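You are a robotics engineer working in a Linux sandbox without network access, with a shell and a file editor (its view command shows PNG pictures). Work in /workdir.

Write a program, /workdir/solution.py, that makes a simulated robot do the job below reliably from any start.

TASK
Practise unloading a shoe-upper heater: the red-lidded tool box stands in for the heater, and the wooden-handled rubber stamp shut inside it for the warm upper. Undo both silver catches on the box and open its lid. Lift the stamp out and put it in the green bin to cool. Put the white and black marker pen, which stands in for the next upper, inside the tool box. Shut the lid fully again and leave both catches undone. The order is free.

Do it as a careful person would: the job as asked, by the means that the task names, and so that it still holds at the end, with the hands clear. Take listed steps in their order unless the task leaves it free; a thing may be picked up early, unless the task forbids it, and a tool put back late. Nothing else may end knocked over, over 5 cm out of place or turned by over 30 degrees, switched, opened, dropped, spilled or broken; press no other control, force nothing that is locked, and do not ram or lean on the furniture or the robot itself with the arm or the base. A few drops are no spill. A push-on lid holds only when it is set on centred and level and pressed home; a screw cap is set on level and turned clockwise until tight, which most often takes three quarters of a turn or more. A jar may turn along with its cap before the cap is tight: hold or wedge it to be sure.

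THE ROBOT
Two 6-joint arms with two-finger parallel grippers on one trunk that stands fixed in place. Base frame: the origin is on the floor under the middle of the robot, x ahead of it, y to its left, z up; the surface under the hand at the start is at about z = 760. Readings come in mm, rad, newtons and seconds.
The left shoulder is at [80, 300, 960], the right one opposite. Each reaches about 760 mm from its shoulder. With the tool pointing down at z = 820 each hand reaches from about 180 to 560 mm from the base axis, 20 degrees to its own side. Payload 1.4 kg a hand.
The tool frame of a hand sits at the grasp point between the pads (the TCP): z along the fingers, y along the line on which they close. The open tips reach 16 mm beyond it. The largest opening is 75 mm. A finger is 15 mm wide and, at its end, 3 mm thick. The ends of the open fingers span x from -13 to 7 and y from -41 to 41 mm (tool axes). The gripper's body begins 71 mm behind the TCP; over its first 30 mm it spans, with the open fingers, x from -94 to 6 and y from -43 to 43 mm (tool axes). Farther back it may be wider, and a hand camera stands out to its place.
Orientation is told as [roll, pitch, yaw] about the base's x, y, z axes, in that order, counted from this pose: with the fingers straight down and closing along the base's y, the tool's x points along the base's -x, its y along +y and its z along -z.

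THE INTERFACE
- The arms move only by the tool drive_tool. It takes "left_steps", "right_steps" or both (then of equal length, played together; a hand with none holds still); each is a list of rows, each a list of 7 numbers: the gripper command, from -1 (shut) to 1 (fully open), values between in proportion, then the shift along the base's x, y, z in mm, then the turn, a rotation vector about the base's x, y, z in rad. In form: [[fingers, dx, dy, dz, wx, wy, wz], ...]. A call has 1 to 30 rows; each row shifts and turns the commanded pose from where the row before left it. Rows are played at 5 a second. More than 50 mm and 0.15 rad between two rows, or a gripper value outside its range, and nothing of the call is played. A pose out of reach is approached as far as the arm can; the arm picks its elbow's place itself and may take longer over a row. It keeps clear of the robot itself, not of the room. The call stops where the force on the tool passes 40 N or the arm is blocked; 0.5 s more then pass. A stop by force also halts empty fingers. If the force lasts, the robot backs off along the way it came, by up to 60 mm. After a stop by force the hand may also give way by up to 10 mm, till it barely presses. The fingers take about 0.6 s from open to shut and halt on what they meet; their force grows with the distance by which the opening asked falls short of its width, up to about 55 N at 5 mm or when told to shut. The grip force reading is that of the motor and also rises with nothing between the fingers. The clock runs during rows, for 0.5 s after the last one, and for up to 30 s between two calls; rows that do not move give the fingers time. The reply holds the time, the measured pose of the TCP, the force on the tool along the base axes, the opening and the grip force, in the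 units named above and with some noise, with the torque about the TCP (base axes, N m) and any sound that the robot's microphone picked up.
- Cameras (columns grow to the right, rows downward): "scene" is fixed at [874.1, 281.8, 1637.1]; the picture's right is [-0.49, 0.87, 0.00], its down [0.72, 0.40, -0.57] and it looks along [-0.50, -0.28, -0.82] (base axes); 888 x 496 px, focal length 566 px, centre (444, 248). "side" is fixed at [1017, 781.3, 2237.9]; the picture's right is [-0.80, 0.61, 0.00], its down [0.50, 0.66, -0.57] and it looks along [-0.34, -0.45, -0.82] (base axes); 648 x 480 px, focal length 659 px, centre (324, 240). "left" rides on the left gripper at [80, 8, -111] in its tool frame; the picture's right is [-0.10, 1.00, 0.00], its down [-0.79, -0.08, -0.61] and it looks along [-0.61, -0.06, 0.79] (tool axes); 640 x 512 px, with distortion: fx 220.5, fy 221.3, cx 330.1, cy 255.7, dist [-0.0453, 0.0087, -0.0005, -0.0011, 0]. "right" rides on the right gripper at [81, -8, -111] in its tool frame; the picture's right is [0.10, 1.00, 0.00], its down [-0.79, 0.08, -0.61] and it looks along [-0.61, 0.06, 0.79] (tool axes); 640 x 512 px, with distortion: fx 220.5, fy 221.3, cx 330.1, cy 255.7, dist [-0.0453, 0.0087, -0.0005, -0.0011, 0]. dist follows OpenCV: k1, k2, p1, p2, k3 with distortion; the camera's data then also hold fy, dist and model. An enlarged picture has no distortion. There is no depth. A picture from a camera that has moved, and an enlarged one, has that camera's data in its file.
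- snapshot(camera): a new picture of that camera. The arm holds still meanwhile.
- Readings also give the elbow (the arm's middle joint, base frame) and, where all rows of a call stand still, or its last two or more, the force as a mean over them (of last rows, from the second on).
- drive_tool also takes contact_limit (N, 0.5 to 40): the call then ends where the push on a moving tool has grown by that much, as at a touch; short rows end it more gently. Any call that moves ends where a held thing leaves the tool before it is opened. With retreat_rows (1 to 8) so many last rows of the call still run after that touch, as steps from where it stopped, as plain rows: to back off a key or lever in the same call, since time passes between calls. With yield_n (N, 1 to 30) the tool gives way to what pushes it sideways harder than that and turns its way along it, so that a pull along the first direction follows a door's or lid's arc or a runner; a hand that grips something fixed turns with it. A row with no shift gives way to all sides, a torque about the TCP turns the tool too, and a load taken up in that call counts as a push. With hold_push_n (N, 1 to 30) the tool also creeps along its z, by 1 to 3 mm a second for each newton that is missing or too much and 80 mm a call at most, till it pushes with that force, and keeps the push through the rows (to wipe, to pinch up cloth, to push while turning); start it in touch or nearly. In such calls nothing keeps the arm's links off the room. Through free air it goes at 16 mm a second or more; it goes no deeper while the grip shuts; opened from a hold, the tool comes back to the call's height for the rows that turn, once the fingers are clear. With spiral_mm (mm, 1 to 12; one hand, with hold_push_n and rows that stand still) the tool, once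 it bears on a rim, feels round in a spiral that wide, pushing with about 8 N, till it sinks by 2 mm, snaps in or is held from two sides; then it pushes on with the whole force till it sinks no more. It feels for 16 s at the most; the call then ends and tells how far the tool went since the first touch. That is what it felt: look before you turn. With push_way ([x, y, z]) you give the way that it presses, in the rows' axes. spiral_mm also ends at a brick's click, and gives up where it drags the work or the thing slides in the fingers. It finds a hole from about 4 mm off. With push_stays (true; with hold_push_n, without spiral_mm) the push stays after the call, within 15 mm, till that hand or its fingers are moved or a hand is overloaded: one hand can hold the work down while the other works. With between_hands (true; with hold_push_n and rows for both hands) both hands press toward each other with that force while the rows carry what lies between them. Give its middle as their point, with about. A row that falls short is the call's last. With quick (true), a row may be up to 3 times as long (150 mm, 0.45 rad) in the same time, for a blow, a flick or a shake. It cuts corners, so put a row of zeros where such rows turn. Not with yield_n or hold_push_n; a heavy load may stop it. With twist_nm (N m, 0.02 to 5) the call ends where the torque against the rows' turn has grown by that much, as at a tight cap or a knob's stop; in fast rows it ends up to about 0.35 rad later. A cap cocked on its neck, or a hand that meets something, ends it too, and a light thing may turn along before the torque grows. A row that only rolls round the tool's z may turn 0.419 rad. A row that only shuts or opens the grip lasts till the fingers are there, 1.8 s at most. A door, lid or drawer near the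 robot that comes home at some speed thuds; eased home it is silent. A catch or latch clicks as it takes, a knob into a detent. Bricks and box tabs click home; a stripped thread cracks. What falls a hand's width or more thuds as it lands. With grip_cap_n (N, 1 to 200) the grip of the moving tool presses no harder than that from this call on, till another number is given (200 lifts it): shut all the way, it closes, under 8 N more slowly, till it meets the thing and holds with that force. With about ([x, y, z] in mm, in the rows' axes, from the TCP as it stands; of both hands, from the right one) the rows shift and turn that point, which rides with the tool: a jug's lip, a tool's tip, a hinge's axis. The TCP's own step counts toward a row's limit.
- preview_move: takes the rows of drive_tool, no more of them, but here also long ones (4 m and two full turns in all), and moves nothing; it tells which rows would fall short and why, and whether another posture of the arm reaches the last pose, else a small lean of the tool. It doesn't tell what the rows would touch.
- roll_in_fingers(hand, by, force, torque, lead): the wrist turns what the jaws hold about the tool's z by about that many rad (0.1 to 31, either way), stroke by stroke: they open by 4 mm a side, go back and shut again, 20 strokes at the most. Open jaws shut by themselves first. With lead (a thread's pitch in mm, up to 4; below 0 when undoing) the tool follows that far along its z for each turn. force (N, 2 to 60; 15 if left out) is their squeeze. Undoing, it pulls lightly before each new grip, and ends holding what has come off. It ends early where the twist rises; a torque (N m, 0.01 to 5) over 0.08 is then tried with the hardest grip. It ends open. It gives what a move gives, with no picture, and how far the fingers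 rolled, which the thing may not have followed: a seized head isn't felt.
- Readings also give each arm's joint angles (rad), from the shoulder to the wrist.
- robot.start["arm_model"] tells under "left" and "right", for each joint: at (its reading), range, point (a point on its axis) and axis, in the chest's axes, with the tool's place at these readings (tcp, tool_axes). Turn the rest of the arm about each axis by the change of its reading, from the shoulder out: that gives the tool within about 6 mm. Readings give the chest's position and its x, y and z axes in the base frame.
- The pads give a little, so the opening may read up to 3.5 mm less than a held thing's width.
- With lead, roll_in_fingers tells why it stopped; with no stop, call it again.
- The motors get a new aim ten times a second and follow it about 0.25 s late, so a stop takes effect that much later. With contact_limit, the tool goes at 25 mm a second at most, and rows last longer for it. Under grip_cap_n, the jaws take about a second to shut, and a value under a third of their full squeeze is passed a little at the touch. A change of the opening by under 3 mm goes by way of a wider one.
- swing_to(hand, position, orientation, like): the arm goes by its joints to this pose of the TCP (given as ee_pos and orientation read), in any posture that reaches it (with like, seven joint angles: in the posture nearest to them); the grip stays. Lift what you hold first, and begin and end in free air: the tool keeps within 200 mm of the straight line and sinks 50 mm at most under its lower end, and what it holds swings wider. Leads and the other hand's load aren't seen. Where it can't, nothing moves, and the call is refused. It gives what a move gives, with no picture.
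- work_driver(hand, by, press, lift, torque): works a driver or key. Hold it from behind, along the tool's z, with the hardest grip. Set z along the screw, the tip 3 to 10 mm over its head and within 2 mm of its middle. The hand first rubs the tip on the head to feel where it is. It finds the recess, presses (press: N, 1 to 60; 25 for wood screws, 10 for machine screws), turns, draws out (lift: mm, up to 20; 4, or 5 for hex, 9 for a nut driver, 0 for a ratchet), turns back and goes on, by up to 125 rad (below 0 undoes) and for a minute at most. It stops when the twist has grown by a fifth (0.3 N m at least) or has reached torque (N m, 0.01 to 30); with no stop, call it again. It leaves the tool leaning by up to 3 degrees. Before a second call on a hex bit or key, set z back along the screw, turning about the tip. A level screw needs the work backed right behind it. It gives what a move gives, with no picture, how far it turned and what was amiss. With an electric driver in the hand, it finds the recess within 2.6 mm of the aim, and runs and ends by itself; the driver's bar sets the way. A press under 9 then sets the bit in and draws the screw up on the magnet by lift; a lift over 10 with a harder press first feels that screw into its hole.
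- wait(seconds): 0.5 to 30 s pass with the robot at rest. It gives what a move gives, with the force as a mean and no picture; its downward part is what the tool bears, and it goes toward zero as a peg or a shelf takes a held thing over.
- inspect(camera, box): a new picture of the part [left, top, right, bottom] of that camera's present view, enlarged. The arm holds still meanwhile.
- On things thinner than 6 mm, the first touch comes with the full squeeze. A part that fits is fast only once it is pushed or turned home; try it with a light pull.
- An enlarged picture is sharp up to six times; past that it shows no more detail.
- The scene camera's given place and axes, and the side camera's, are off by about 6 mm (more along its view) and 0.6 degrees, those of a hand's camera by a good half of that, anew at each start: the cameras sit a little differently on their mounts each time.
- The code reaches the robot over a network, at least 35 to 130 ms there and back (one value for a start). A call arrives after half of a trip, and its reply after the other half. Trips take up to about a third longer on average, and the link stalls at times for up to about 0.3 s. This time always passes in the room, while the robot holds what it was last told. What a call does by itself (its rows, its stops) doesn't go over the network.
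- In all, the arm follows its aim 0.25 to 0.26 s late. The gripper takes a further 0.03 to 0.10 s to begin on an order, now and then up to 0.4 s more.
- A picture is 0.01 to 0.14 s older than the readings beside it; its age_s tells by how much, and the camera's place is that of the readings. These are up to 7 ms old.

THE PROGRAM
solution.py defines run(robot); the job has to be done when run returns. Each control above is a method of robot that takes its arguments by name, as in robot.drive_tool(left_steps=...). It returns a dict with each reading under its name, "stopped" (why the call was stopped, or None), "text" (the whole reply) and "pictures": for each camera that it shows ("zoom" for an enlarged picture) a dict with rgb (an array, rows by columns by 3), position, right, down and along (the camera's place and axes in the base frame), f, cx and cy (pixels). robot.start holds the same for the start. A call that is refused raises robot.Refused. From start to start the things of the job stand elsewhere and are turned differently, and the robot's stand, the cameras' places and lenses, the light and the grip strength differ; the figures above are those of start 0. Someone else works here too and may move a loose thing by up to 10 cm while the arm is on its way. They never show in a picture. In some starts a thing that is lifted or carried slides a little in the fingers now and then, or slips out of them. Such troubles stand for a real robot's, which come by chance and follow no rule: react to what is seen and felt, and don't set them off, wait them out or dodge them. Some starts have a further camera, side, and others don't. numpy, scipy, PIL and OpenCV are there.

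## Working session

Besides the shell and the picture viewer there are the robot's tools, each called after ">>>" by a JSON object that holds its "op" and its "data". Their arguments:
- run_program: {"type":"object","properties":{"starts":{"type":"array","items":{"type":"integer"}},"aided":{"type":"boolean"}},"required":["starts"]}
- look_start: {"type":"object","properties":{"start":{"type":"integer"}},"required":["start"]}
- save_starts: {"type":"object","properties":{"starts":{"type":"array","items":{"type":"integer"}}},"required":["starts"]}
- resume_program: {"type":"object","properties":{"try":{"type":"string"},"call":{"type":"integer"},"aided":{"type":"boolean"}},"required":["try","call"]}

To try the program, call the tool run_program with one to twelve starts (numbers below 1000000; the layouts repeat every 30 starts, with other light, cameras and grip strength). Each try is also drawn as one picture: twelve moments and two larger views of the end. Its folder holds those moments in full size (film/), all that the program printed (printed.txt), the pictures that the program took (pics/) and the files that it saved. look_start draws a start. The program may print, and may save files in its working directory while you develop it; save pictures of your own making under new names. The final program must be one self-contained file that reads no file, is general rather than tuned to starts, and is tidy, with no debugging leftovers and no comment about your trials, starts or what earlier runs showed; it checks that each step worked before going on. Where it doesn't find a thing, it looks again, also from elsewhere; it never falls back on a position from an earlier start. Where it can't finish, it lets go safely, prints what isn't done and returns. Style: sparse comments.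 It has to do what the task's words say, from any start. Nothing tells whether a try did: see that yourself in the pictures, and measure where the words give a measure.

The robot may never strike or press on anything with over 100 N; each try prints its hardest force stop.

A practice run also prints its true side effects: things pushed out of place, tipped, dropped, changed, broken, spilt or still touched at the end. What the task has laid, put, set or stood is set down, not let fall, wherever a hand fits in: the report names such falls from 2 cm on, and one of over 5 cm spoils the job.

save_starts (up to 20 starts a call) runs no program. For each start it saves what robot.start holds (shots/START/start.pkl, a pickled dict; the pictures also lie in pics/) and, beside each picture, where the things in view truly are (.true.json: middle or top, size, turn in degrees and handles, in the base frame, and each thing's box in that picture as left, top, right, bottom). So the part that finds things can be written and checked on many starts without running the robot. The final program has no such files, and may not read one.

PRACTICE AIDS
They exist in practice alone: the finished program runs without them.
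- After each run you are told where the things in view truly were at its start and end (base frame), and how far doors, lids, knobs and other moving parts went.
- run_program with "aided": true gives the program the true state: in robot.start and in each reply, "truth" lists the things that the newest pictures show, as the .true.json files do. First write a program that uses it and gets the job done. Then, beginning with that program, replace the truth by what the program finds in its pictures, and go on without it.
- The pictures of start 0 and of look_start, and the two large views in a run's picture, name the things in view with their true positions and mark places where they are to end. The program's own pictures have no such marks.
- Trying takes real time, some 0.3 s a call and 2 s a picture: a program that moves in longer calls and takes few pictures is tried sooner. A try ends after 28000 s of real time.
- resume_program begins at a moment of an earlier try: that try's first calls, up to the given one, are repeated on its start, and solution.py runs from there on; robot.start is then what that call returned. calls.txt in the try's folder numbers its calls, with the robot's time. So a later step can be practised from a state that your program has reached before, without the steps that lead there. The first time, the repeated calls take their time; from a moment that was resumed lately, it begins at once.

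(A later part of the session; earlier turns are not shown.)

>>> {"op": "run_program", "data": {"starts": [1020,1027,1030,1031,1032,1034,1035,1036]}}

```text
start 1020: the program ran to its end; ended at 628 s after 374 calls; force stops 0; side effects: ink pad was pushed out of place; picture: runs/044_start1020/film.png
truly, at the start (base frame, mm): left tool box catch middle [574.0, 220.0, 880.0], turned to 0.1 degrees (shut 0.0, open 80.0); right tool box catch middle [416.0, 62.0, 880.0], turned to 0.1 degrees (shut 0.0, open 80.0); tool box lid middle [575.0, 62.0, 927.0], turned to -0.0 degrees (shut 0.0, open 105.0); counting bin middle [359.0, -173.0, 795.0], turned -143.0 degrees; marker pen middle [551.0, -180.0, 769.0], turned -131.0 degrees; tool box middle [575.0, 62.0, 821.0], turned -135.0 degrees; ink pad middle [438.0, -368.0, 768.0], turned -135.0 degrees; battery fan speed dial middle [582.0, -469.0, 807.0], turned to 0.0 degrees (shut 0.0, open 120.0); paper packing slip middle [161.0, -210.0, 760.0], its own corners [[173.0, -120.0, 761.0], [72.0, -228.0, 760.0], [148.0, -300.0, 760.0], [249.0, -192.0, 761.0]], 100% lying open; battery fan middle [576.0, -539.0, 959.0], turned 175.0 degrees; battery fan vanes middle [579.0, -497.0, 1025.0], turned to 0.0 degrees (shut 0.0, open 180.0); reject bin middle [732.0, -414.0, 805.0], turned -135.0 degrees; rusty small nut middle [728.0, -438.0, 769.0], turned -90.0 degrees; rusty lock nut middle [746.0, -400.0, 770.0], turned -115.0 degrees; small washer middle [778.0, -273.0, 765.0], turned -106.0 degrees; small washer middle [788.0, -302.0, 765.0], turned -113.0 degrees
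truly, at the end (base frame, mm): left tool box catch middle [566.0, 230.0, 854.0], turned to 80.0 degrees (shut 0.0, open 80.0); right tool box catch middle [407.0, 72.0, 854.0], turned to 80.0 degrees (shut 0.0, open 80.0); tool box lid middle [575.0, 62.0, 927.0], turned to -0.0 degrees (shut 0.0, open 105.0); rubber stamp middle [358.0, -174.0, 803.0], turned -172.0 degrees; counting bin middle [359.0, -173.0, 795.0], turned -143.0 degrees; marker pen middle [478.0, -263.0, 768.0], turned -141.0 degrees; tool box middle [575.0, 62.0, 821.0], turned -135.0 degrees; battery fan vanes middle [579.0, -497.0, 1025.0], turned to 0.0 degrees (shut 0.0, open 180.0); ink pad middle [526.0, -340.0, 768.0], turned -141.0 degrees; battery fan middle [576.0, -539.0, 959.0], turned 175.0 degrees; battery fan speed dial middle [582.0, -469.0, 807.0], turned to 0.0 degrees (shut 0.0, open 120.0); paper packing slip middle [161.0, -210.0, 760.0], its own corners [[173.0, -120.0, 761.0], [72.0, -228.0, 760.0], [148.0, -300.0, 760.0], [249.0, -192.0, 761.0]], 100% lying open
truly, parts that move: left tool box catch turns from 0 (shut) to 80 (open) degrees: 0.1 at the start, 0 to 80 on the way, 80 at the end; right tool box catch turns from 0 (shut) to 80 (open) degrees: 0.1 at the start, -0 to 80 on the way, 80 at the end; tool box lid turns from 0 (shut) to 105 (open) degrees: -0 at the start, -0 to 105 on the way, -0 at the end; battery fan speed dial turns from 0 (shut) to 120 (open) degrees: 0 at the start, 0 to 0 on the way, 0 at the end; battery fan vanes turns from 0 (shut) to 180 (open) degrees: 0 at the start, 0 to 0 on the way, 0 at the end
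A step failed: the grip missed the marker pen.
A step failed: the marker pen is no longer where it was.
A step failed: the right arm has no clear way.
A step failed: the right arm has no clear way.
A step failed: the right arm has no clear way.
A step failed: the grip missed the marker pen.
A step failed: the grip missed the marker pen.
A step failed: the grip missed the marker pen.
A step failed: the grip missed the marker pen.
A step failed: the grip missed the marker pen.
Not done: putting the marker pen in the tool box.

start 1027: the program ran to its end; ended at 430 s after 256 calls; force stops 0; side effects: none; picture: runs/044_start1027/film.png
truly, at the start (base frame, mm): left tool box catch middle [610.0, 185.0, 880.0], turned to 0.1 degrees (shut 0.0, open 80.0); right tool box catch middle [451.0, 27.0, 880.0], turned to 0.1 degrees (shut 0.0, open 80.0); tool box lid middle [610.0, 26.0, 927.0], turned to -0.0 degrees (shut 0.0, open 105.0); counting bin middle [359.0, -151.0, 795.0], turned 138.0 degrees; marker pen middle [581.0, -238.0, 769.0], turned 36.0 degrees; tool box middle [610.0, 27.0, 821.0], turned -135.0 degrees; ink pad middle [474.0, -403.0, 768.0], turned -135.0 degrees; paper packing slip middle [196.0, -245.0, 760.0], its own corners [[208.0, -155.0, 761.0], [107.0, -264.0, 760.0], [184.0, -335.0, 760.0], [285.0, -227.0, 761.0]], 100% lying open; battery fan speed dial middle [617.0, -504.0, 807.0], turned to 0.0 degrees (shut 0.0, open 120.0); battery fan middle [611.0, -574.0, 959.0], turned 175.0 degrees; battery fan vanes middle [615.0, -533.0, 1025.0], turned to 0.0 degrees (shut 0.0, open 180.0); reject bin middle [767.0, -449.0, 805.0], turned -135.0 degrees; rusty small nut middle [764.0, -474.0, 769.0], turned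 -90.0 degrees; small washer middle [814.0, -309.0, 765.0], turned -106.0 degrees; small washer middle [823.0, -338.0, 765.0], turned -113.0 degrees; small washer middle [826.0, -289.0, 766.0], turned -81.0 degrees
truly, at the end (base frame, mm): left tool box catch middle [599.0, 196.0, 854.0], turned to 80.0 degrees (shut 0.0, open 80.0); right tool box catch middle [439.0, 38.0, 854.0], turned to 80.0 degrees (shut 0.0, open 80.0); tool box lid middle [607.0, 27.0, 927.0], turned to -0.0 degrees (shut 0.0, open 105.0); rubber stamp middle [358.0, -153.0, 803.0], turned -43.0 degrees; counting bin middle [359.0, -151.0, 795.0], turned 138.0 degrees; tool box middle [607.0, 28.0, 821.0], turned -135.0 degrees; battery fan vanes middle [615.0, -533.0, 1025.0], turned to 0.0 degrees (shut 0.0, open 180.0); ink pad middle [474.0, -403.0, 768.0], turned -135.0 degrees; paper packing slip middle [196.0, -245.0, 760.0], its own corners [[208.0, -155.0, 761.0], [107.0, -264.0, 760.0], [184.0, -335.0, 760.0], [285.0, -227.0, 761.0]], 100% lying open; battery fan middle [611.0, -574.0, 959.0], turned 175.0 degrees; battery fan speed dial middle [617.0, -504.0, 807.0], turned to 0.0 degrees (shut 0.0, open 120.0)
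truly, parts that move: left tool box catch turns from 0 (shut) to 80 (open) degrees: 0.1 at the start, 0 to 80 on the way, 80 at the end; right tool box catch turns from 0 (shut) to 80 (open) degrees: 0.1 at the start, 0 to 80 on the way, 80 at the end; tool box lid turns from 0 (shut) to 105 (open) degrees: -0 at the start, -0 to 105 on the way, -0 at the end; battery fan speed dial turns from 0 (shut) to 120 (open) degrees: 0 at the start, 0 to 0 on the way, 0 at the end; battery fan vanes turns from 0 (shut) to 180 (open) degrees: 0 at the start, 0 to 0 on the way, 0 at the end

start 1030: the program ran to its end; ended at 504 s after 282 calls; force stops 0; side effects: none; picture: runs/044_start1030/film.png
truly, at the start (base frame, mm): left tool box catch middle [574.0, 291.0, 880.0], turned to 0.1 degrees (shut 0.0, open 80.0); right tool box catch middle [416.0, 133.0, 880.0], turned to 0.1 degrees (shut 0.0, open 80.0); tool box lid middle [575.0, 132.0, 927.0], turned to -0.0 degrees (shut 0.0, open 105.0); rubber stamp middle [541.0, 95.0, 803.0], turned -135.0 degrees; counting bin middle [351.0, -58.0, 795.0], turned -118.0 degrees; marker pen middle [604.0, -117.0, 769.0], turned -142.0 degrees; tool box middle [575.0, 133.0, 821.0], turned -135.0 degrees; ink pad middle [438.0, -297.0, 768.0], turned -135.0 degrees; battery fan speed dial middle [582.0, -398.0, 807.0], turned to 0.0 degrees (shut 0.0, open 120.0); battery fan middle [576.0, -468.0, 959.0], turned 175.0 degrees; battery fan vanes middle [579.0, -427.0, 1025.0], turned to 0.0 degrees (shut 0.0, open 180.0); paper packing slip middle [161.0, -139.0, 760.0], its own corners [[173.0, -49.0, 761.0], [72.0, -158.0, 760.0], [148.0, -229.0, 760.0], [249.0, -121.0, 761.0]], 100%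 lying open; reject bin middle [732.0, -343.0, 805.0], turned -135.0 degrees; rusty small nut middle [728.0, -368.0, 769.0], turned -90.0 degrees; rusty lock nut middle [746.0, -329.0, 770.0], turned -115.0 degrees; small washer middle [778.0, -202.0, 765.0], turned -106.0 degrees
truly, at the end (base frame, mm): left tool box catch middle [562.0, 305.0, 854.0], turned to 80.0 degrees (shut 0.0, open 80.0); right tool box catch middle [401.0, 148.0, 854.0], turned to 80.0 degrees (shut 0.0, open 80.0); tool box lid middle [569.0, 137.0, 927.0], turned to -0.0 degrees (shut 0.0, open 105.0); rubber stamp middle [349.0, -60.0, 803.0], turned -137.0 degrees; counting bin middle [351.0, -58.0, 795.0], turned -118.0 degrees; tool box middle [569.0, 137.0, 821.0], turned -136.0 degrees; battery fan vanes middle [579.0, -427.0, 1025.0], turned to 0.0 degrees (shut 0.0, open 180.0); ink pad middle [438.0, -297.0, 768.0], turned -135.0 degrees; battery fan middle [576.0, -468.0, 959.0], turned 175.0 degrees; battery fan speed dial middle [582.0, -398.0, 807.0], turned to 0.0 degrees (shut 0.0, open 120.0); paper packing slip middle [161.0, -139.0, 760.0], its own corners [[173.0, -49.0, 761.0], [72.0, -158.0, 760.0], [148.0, -229.0, 760.0], [249.0, -121.0, 761.0]], 100% lying open
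truly, parts that move: left tool box catch turns from 0 (shut) to 80 (open) degrees: 0.1 at the start, 0 to 80 on the way, 80 at the end; right tool box catch turns from 0 (shut) to 80 (open) degrees: 0.1 at the start, 0.1 to 80 on the way, 80 at the end; tool box lid turns from 0 (shut) to 105 (open) degrees: -0 at the start, -0 to 105 on the way, -0 at the end; battery fan speed dial turns from 0 (shut) to 120 (open) degrees: 0 at the start, 0 to 0 on the way, 0 at the end; battery fan vanes turns from 0 (shut) to 180 (open) degrees: 0 at the start, 0 to 0 on the way, 0 at the end

start 1031: the program ran to its end; ended at 452 s after 260 calls; force stops 0; side effects: none; picture: runs/044_start1031/film.png
truly, at the start (base frame, mm): left tool box catch middle [539.0, 185.0, 880.0], turned to 0.1 degrees (shut 0.0, open 80.0); right tool box catch middle [381.0, 27.0, 880.0], turned to 0.1 degrees (shut 0.0, open 80.0); tool box lid middle [539.0, 26.0, 927.0], turned to -0.0 degrees (shut 0.0, open 105.0); counting bin middle [253.0, -141.0, 795.0], turned -140.0 degrees; marker pen middle [455.0, -269.0, 769.0], turned 176.0 degrees; tool box middle [539.0, 27.0, 821.0], turned -135.0 degrees; ink pad middle [403.0, -403.0, 768.0], turned -135.0 degrees; battery fan speed dial middle [547.0, -504.0, 807.0], turned to 0.0 degrees (shut 0.0, open 120.0); paper packing slip middle [125.0, -245.0, 760.0], its own corners [[137.0, -155.0, 761.0], [36.0, -264.0, 760.0], [113.0, -335.0, 760.0], [214.0, -227.0, 761.0]], 100% lying open; battery fan middle [541.0, -574.0, 959.0], turned 175.0 degrees; battery fan vanes middle [544.0, -533.0, 1025.0], turned to 0.0 degrees (shut 0.0, open 180.0); reject bin middle [697.0, -449.0, 805.0], turned -135.0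 degrees; small washer middle [743.0, -309.0, 765.0], turned -106.0 degrees; small washer middle [753.0, -338.0, 765.0], turned -113.0 degrees; small washer middle [772.0, -327.0, 766.0], turned -105.0 degrees; small washer middle [780.0, -346.0, 766.0], turned -84.0 degrees
truly, at the end (base frame, mm): left tool box catch middle [519.0, 201.0, 854.0], turned to 80.0 degrees (shut 0.0, open 80.0); right tool box catch middle [364.0, 40.0, 854.0], turned to 80.0 degrees (shut 0.0, open 80.0); tool box lid middle [532.0, 33.0, 927.0], turned to -0.0 degrees (shut 0.0, open 105.0); rubber stamp middle [249.0, -143.0, 803.0], turned 45.0 degrees; counting bin middle [253.0, -141.0, 795.0], turned -140.0 degrees; tool box middle [531.0, 34.0, 821.0], turned -134.0 degrees; battery fan vanes middle [544.0, -533.0, 1025.0], turned to 0.0 degrees (shut 0.0, open 180.0); ink pad middle [403.0, -403.0, 768.0], turned -135.0 degrees; battery fan middle [541.0, -574.0, 959.0], turned 175.0 degrees; battery fan speed dial middle [547.0, -504.0, 807.0], turned to 0.0 degrees (shut 0.0, open 120.0); paper packing slip middle [125.0, -245.0, 760.0], its own corners [[137.0, -155.0, 761.0], [36.0, -264.0, 760.0], [113.0, -335.0, 760.0], [214.0, -227.0, 761.0]], 100% lying open
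truly, parts that move: left tool box catch turns from 0 (shut) to 80 (open) degrees: 0.1 at the start, 0 to 80 on the way, 80 at the end; right tool box catch turns from 0 (shut) to 80 (open) degrees: 0.1 at the start, -0 to 80 on the way, 80 at the end; tool box lid turns from 0 (shut) to 105 (open) degrees: -0 at the start, -0 to 105 on the way, -0 at the end; battery fan speed dial turns from 0 (shut) to 120 (open) degrees: 0 at the start, 0 to 0 on the way, 0 at the end; battery fan vanes turns from 0 (shut) to 180 (open) degrees: 0 at the start, 0 to 0 on the way, 0 at the end

start 1032: the program ran to its end; ended at 458 s after 274 calls; force stops 0; side effects: none; picture: runs/044_start1032/film.png
truly, at the start (base frame, mm): left tool box catch middle [539.0, 256.0, 880.0], turned to 0.1 degrees (shut 0.0, open 80.0); right tool box catch middle [381.0, 97.0, 880.0], turned to 0.1 degrees (shut 0.0, open 80.0); tool box lid middle [539.0, 97.0, 927.0], turned to -0.0 degrees (shut 0.0, open 105.0); rubber stamp middle [506.0, 60.0, 803.0], turned -135.0 degrees; counting bin middle [313.0, -152.0, 795.0], turned -147.0 degrees; marker pen middle [484.0, -162.0, 769.0], turned -130.0 degrees; tool box middle [539.0, 97.0, 821.0], turned -135.0 degrees; ink pad middle [403.0, -332.0, 768.0], turned -135.0 degrees; battery fan speed dial middle [547.0, -433.0, 807.0], turned to 0.0 degrees (shut 0.0, open 120.0); battery fan middle [541.0, -503.0, 959.0], turned 175.0 degrees; battery fan vanes middle [544.0, -462.0, 1025.0], turned to 0.0 degrees (shut 0.0, open 180.0); paper packing slip middle [125.0, -175.0, 760.0], its own corners [[137.0, -85.0, 761.0], [36.0, -193.0, 760.0], [113.0, -265.0, 760.0], [214.0, -156.0, 761.0]], 100% lying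 open; reject bin middle [697.0, -378.0, 805.0], turned -135.0 degrees; rusty lock nut middle [711.0, -364.0, 770.0], turned -115.0 degrees; small washer middle [743.0, -238.0, 765.0], turned -106.0 degrees; small washer middle [753.0, -267.0, 765.0], turned -113.0 degrees
truly, at the end (base frame, mm): left tool box catch middle [521.0, 272.0, 854.0], turned to 80.0 degrees (shut 0.0, open 80.0); right tool box catch middle [364.0, 113.0, 854.0], turned to 80.0 degrees (shut 0.0, open 80.0); tool box lid middle [532.0, 104.0, 927.0], turned to -0.0 degrees (shut 0.0, open 105.0); rubber stamp middle [313.0, -152.0, 803.0], turned 133.0 degrees; counting bin middle [313.0, -152.0, 795.0], turned -147.0 degrees; tool box middle [531.0, 105.0, 821.0], turned -135.0 degrees; battery fan vanes middle [544.0, -462.0, 1025.0], turned to 0.0 degrees (shut 0.0, open 180.0); ink pad middle [403.0, -332.0, 768.0], turned -135.0 degrees; battery fan middle [541.0, -503.0, 959.0], turned 175.0 degrees; battery fan speed dial middle [547.0, -433.0, 807.0], turned to 0.0 degrees (shut 0.0, open 120.0); paper packing slip middle [125.0, -175.0, 760.0], its own corners [[137.0, -85.0, 761.0], [36.0, -193.0, 760.0], [113.0, -265.0, 760.0], [214.0, -156.0, 761.0]], 100% lying open
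truly, parts that move: left tool box catch turns from 0 (shut) to 80 (open) degrees: 0.1 at the start, 0 to 80 on the way, 80 at the end; right tool box catch turns from 0 (shut) to 80 (open) degrees: 0.1 at the start, 0 to 80 on the way, 80 at the end; tool box lid turns from 0 (shut) to 105 (open) degrees: -0 at the start, -0 to 105 on the way, -0 at the end; battery fan speed dial turns from 0 (shut) to 120 (open) degrees: 0 at the start, 0 to 0 on the way, 0 at the end; battery fan vanes turns from 0 (shut) to 180 (open) degrees: 0 at the start, 0 to 0 on the way, 0 at the end
A step failed: stopped in row 7 (left hand): the held thing left the tool; the commanded pose is now the measured one.

start 1034: the program ran to its end; ended at 483 s after 290 calls; force stops 0; side effects: none; picture: runs/044_start1034/film.png
truly, at the start (base frame, mm): left tool box catch middle [610.0, 185.0, 880.0], turned to 0.1 degrees (shut 0.0, open 80.0); right tool box catch middle [451.0, 27.0, 880.0], turned to 0.1 degrees (shut 0.0, open 80.0); tool box lid middle [610.0, 26.0, 927.0], turned to -0.0 degrees (shut 0.0, open 105.0); counting bin middle [397.0, -240.0, 795.0], turned -129.0 degrees; marker pen middle [609.0, -271.0, 769.0], turned 34.0 degrees; tool box middle [610.0, 27.0, 821.0], turned -135.0 degrees; ink pad middle [474.0, -403.0, 768.0], turned -135.0 degrees; paper packing slip middle [196.0, -245.0, 760.0], its own corners [[208.0, -155.0, 761.0], [107.0, -264.0, 760.0], [184.0, -335.0, 760.0], [285.0, -227.0, 761.0]], 100% lying open; battery fan speed dial middle [617.0, -504.0, 807.0], turned to 0.0 degrees (shut 0.0, open 120.0); battery fan middle [611.0, -574.0, 959.0], turned 175.0 degrees; battery fan vanes middle [615.0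, -533.0, 1025.0], turned to 0.0 degrees (shut 0.0, open 180.0); reject bin middle [767.0, -449.0, 805.0], turned -135.0 degrees; rusty small nut middle [764.0, -474.0, 769.0], turned -90.0 degrees; small washer middle [814.0, -309.0, 765.0], turned -106.0 degrees; small washer middle [823.0, -338.0, 765.0], turned -113.0 degrees; small washer middle [826.0, -289.0, 766.0], turned -81.0 degrees
truly, at the end (base frame, mm): left tool box catch middle [595.0, 198.0, 854.0], turned to 80.0 degrees (shut 0.0, open 80.0); right tool box catch middle [435.0, 42.0, 854.0], turned to 80.0 degrees (shut 0.0, open 80.0); tool box lid middle [603.0, 30.0, 927.0], turned to -0.0 degrees (shut 0.0, open 105.0); rubber stamp middle [395.0, -235.0, 803.0], turned -97.0 degrees; counting bin middle [398.0, -238.0, 795.0], turned -128.0 degrees; tool box middle [602.0, 30.0, 821.0], turned -136.0 degrees; battery fan vanes middle [615.0, -533.0, 1025.0], turned to 0.0 degrees (shut 0.0, open 180.0); ink pad middle [474.0, -404.0, 768.0], turned -135.0 degrees; paper packing slip middle [196.0, -245.0, 760.0], its own corners [[208.0, -155.0, 761.0], [107.0, -264.0, 760.0], [184.0, -335.0, 760.0], [285.0, -227.0, 761.0]], 100% lying open; battery fan middle [611.0, -574.0, 959.0], turned 175.0 degrees; battery fan speed dial middle [617.0, -504.0, 807.0], turned to 0.0 degrees (shut 0.0, open 120.0)
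truly, parts that move: left tool box catch turns from 0 (shut) to 80 (open) degrees: 0.1 at the start, 0 to 80 on the way, 80 at the end; right tool box catch turns from 0 (shut) to 80 (open) degrees: 0.1 at the start, -0 to 80 on the way, 80 at the end; tool box lid turns from 0 (shut) to 105 (open) degrees: -0 at the start, -0 to 105 on the way, -0 at the end; battery fan speed dial turns from 0 (shut) to 120 (open) degrees: 0 at the start, 0 to 0 on the way, 0 at the end; battery fan vanes turns from 0 (shut) to 180 (open) degrees: 0 at the start, 0 to 0 on the way, 0 at the end
A step failed: stopped in row 9 (right hand): the held thing left the tool; the commanded pose is now the measured one.

start 1035: the program ran to its end; ended at 434 s after 255 calls; force stops 0; side effects: none; picture: runs/044_start1035/film.png
truly, at the start (base frame, mm): left tool box catch middle [610.0, 185.0, 880.0], turned to 0.1 degrees (shut 0.0, open 80.0); right tool box catch middle [451.0, 27.0, 880.0], turned to 0.1 degrees (shut 0.0, open 80.0); tool box lid middle [610.0, 26.0, 927.0], turned to -0.0 degrees (shut 0.0, open 105.0); counting bin middle [315.0, -126.0, 795.0], turned 156.0 degrees; marker pen middle [590.0, -262.0, 769.0], turned 70.0 degrees; tool box middle [610.0, 27.0, 821.0], turned -135.0 degrees; ink pad middle [474.0, -403.0, 768.0], turned -135.0 degrees; paper packing slip middle [196.0, -245.0, 760.0], its own corners [[208.0, -155.0, 761.0], [107.0, -264.0, 760.0], [184.0, -335.0, 760.0], [285.0, -227.0, 761.0]], 100% lying open; battery fan speed dial middle [617.0, -504.0, 807.0], turned to 0.0 degrees (shut 0.0, open 120.0); battery fan middle [611.0, -574.0, 959.0], turned 175.0 degrees; battery fan vanes middle [615.0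, -533.0, 1025.0], turned to 0.0 degrees (shut 0.0, open 180.0); reject bin middle [767.0, -449.0, 805.0], turned -135.0 degrees; rusty small nut middle [764.0, -474.0, 769.0], turned -90.0 degrees
truly, at the end (base frame, mm): left tool box catch middle [599.0, 196.0, 854.0], turned to 80.0 degrees (shut 0.0, open 80.0); right tool box catch middle [440.0, 38.0, 854.0], turned to 80.0 degrees (shut 0.0, open 80.0); tool box lid middle [608.0, 28.0, 927.0], turned to -0.0 degrees (shut 0.0, open 105.0); rubber stamp middle [307.0, -137.0, 803.0], turned -94.0 degrees; counting bin middle [315.0, -126.0, 795.0], turned 156.0 degrees; tool box middle [607.0, 28.0, 821.0], turned -135.0 degrees; battery fan vanes middle [615.0, -533.0, 1025.0], turned to 0.0 degrees (shut 0.0, open 180.0); ink pad middle [474.0, -403.0, 768.0], turned -135.0 degrees; paper packing slip middle [196.0, -245.0, 760.0], its own corners [[208.0, -155.0, 761.0], [107.0, -264.0, 760.0], [184.0, -335.0, 760.0], [285.0, -227.0, 761.0]], 100% lying open; battery fan middle [611.0, -574.0, 959.0], turned 175.0 degrees; battery fan speed dial middle [617.0, -504.0, 807.0], turned to 0.0 degrees (shut 0.0, open 120.0)
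truly, parts that move: left tool box catch turns from 0 (shut) to 80 (open) degrees: 0.1 at the start, 0 to 80 on the way, 80 at the end; right tool box catch turns from 0 (shut) to 80 (open) degrees: 0.1 at the start, -0 to 80 on the way, 80 at the end; tool box lid turns from 0 (shut) to 105 (open) degrees: -0 at the start, -0 to 105 on the way, -0 at the end; battery fan speed dial turns from 0 (shut) to 120 (open) degrees: 0 at the start, 0 to 0 on the way, 0 at the end; battery fan vanes turns from 0 (shut) to 180 (open) degrees: 0 at the start, 0 to 0 on the way, 0 at the end

start 1036: the program ran to its end; ended at 457 s after 263 calls; force stops 0; side effects: none; picture: runs/044_start1036/film.png
truly, at the start (base frame, mm): left tool box catch middle [539.0, 185.0, 880.0], turned to 0.1 degrees (shut 0.0, open 80.0); right tool box catch middle [381.0, 27.0, 880.0], turned to 0.1 degrees (shut 0.0, open 80.0); tool box lid middle [539.0, 26.0, 927.0], turned to -0.0 degrees (shut 0.0, open 105.0); counting bin middle [279.0, -191.0, 795.0], turned -132.0 degrees; marker pen middle [495.0, -296.0, 769.0], turned -112.0 degrees; tool box middle [539.0, 27.0, 821.0], turned -135.0 degrees; ink pad middle [403.0, -403.0, 768.0], turned -135.0 degrees; battery fan speed dial middle [547.0, -504.0, 807.0], turned to 0.0 degrees (shut 0.0, open 120.0); paper packing slip middle [125.0, -245.0, 760.0], its own corners [[137.0, -155.0, 761.0], [36.0, -264.0, 760.0], [113.0, -335.0, 760.0], [214.0, -227.0, 761.0]], 100% lying open; battery fan middle [541.0, -574.0, 959.0], turned 175.0 degrees; battery fan vanes middle [544.0, -533.0, 1025.0], turned to 0.0 degrees (shut 0.0, open 180.0); reject bin middle [697.0, -449.0, 805.0], turned -135.0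 degrees; rusty small nut middle [693.0, -474.0, 769.0], turned -90.0 degrees; small washer middle [753.0, -338.0, 765.0], turned -113.0 degrees; small washer middle [772.0, -327.0, 766.0], turned -105.0 degrees; small washer middle [774.0, -306.0, 765.0], turned -88.0 degrees
truly, at the end (base frame, mm): left tool box catch middle [528.0, 197.0, 854.0], turned to 80.0 degrees (shut 0.0, open 80.0); right tool box catch middle [369.0, 40.0, 854.0], turned to 80.0 degrees (shut 0.0, open 80.0); tool box lid middle [537.0, 29.0, 927.0], turned to -0.0 degrees (shut 0.0, open 105.0); rubber stamp middle [277.0, -191.0, 803.0], turned 146.0 degrees; counting bin middle [279.0, -191.0, 795.0], turned -132.0 degrees; tool box middle [537.0, 30.0, 821.0], turned -135.0 degrees; battery fan vanes middle [544.0, -533.0, 1025.0], turned to 0.0 degrees (shut 0.0, open 180.0); ink pad middle [403.0, -403.0, 768.0], turned -135.0 degrees; battery fan middle [541.0, -574.0, 959.0], turned 175.0 degrees; battery fan speed dial middle [547.0, -504.0, 807.0], turned to 0.0 degrees (shut 0.0, open 120.0); paper packing slip middle [125.0, -245.0, 760.0], its own corners [[137.0, -155.0, 761.0], [36.0, -264.0, 760.0], [113.0, -335.0, 760.0], [214.0, -227.0, 761.0]], 100% lying open
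truly, parts that move: left tool box catch turns from 0 (shut) to 80 (open) degrees: 0.1 at the start, 0 to 80 on the way, 80 at the end; right tool box catch turns from 0 (shut) to 80 (open) degrees: 0.1 at the start, 0 to 80 on the way, 80 at the end; tool box lid turns from 0 (shut) to 105 (open) degrees: -0 at the start, -0 to 105 on the way, -0 at the end; battery fan speed dial turns from 0 (shut) to 120 (open) degrees: 0 at the start, 0 to 0 on the way, 0 at the end; battery fan vanes turns from 0 (shut) to 180 (open) degrees: 0 at the start, 0 to 0 on the way, 0 at the end
```

```bash
cd /workdir; ls runs | tail -12; ls runs/044_start1020 runs/044_start1020/pics | head -100; cat runs/044_start1020/printed.txt; wc -l src/*.py
```

```text
043_start63
043_start65
043_start68
043_start73
044_start1020
044_start1027
044_start1030
044_start1031
044_start1032
044_start1034
044_start1035
044_start1036
runs/044_start1020:
calls.txt
film
film.png
pics
printed.txt
solution.py

runs/044_start1020/pics:
000_left.json
000_left.png
000_right.json
000_right.png
000_scene.json
000_scene.png
000_side.json
000_side.png
003_scene.json
003_scene.png
004_side.json
004_side.png
005_scene.json
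005_scene.png
006_side.json
006_side.png
008_left.json
008_left.png
010_right.json
010_right.png
015_right.json
015_right.png
019_right.json
019_right.png
025_left.json
025_left.png
029_left.json
029_left.png
030_scene.json
030_scene.png
031_side.json
031_side.png
034_scene.json
034_scene.png
035_side.json
035_side.png
037_left.json
037_left.png
042_left.json
042_left.png
059_left.json
059_left.png
063_scene.json
063_scene.png
064_side.json
064_side.png
066_left.json
066_left.png
071_left.json
071_left.png
090_left.json
090_left.png
094_scene.json
094_scene.png
095_side.json
095_side.png
097_left.json
097_left.png
100_left.json
100_left.png
128_scene.json
128_scene.png
129_side.json
129_side.png
131_left.json
131_left.png
134_left.json
134_left.png
135_scene.json
135_scene.png
138_left.json
138_left.png
139_scene.json
139_scene.png
143_left.json
143_left.png
144_scene.json
144_scene.png
157_left.json
157_left.png
158_scene.json
158_scene.png
161_left.json
161_left.png
162_scene.json
162_scene.png
175_left.json
175_left.png
176_scene.json
176_scene.png
181_right.json
A step failed: the grip missed the marker pen.
A step failed: the marker pen is no longer where it was.
A step failed: the right arm has no clear way.
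A step failed: the right arm has no clear way.
A step failed: the right arm has no clear way.
A step failed: the grip missed the marker pen.
A step failed: the grip missed the marker pen.
A step failed: the grip missed the marker pen.
A step failed: the grip missed the marker pen.
A step failed: the grip missed the marker pen.
Not done: putting the marker pen in the tool box.
  173 src/belief.py
  164 src/boxmodel.py
   74 src/cam.py
  254 src/carry.py
   53 src/coll.py
   72 src/dbg.py
   73 src/grasps.py
  138 src/job.py
  122 src/kin.py
  251 src/lid.py
   99 src/plan.py
  171 src/rig.py
  200 src/scene.py
  204 src/things.py
 2048 total
```

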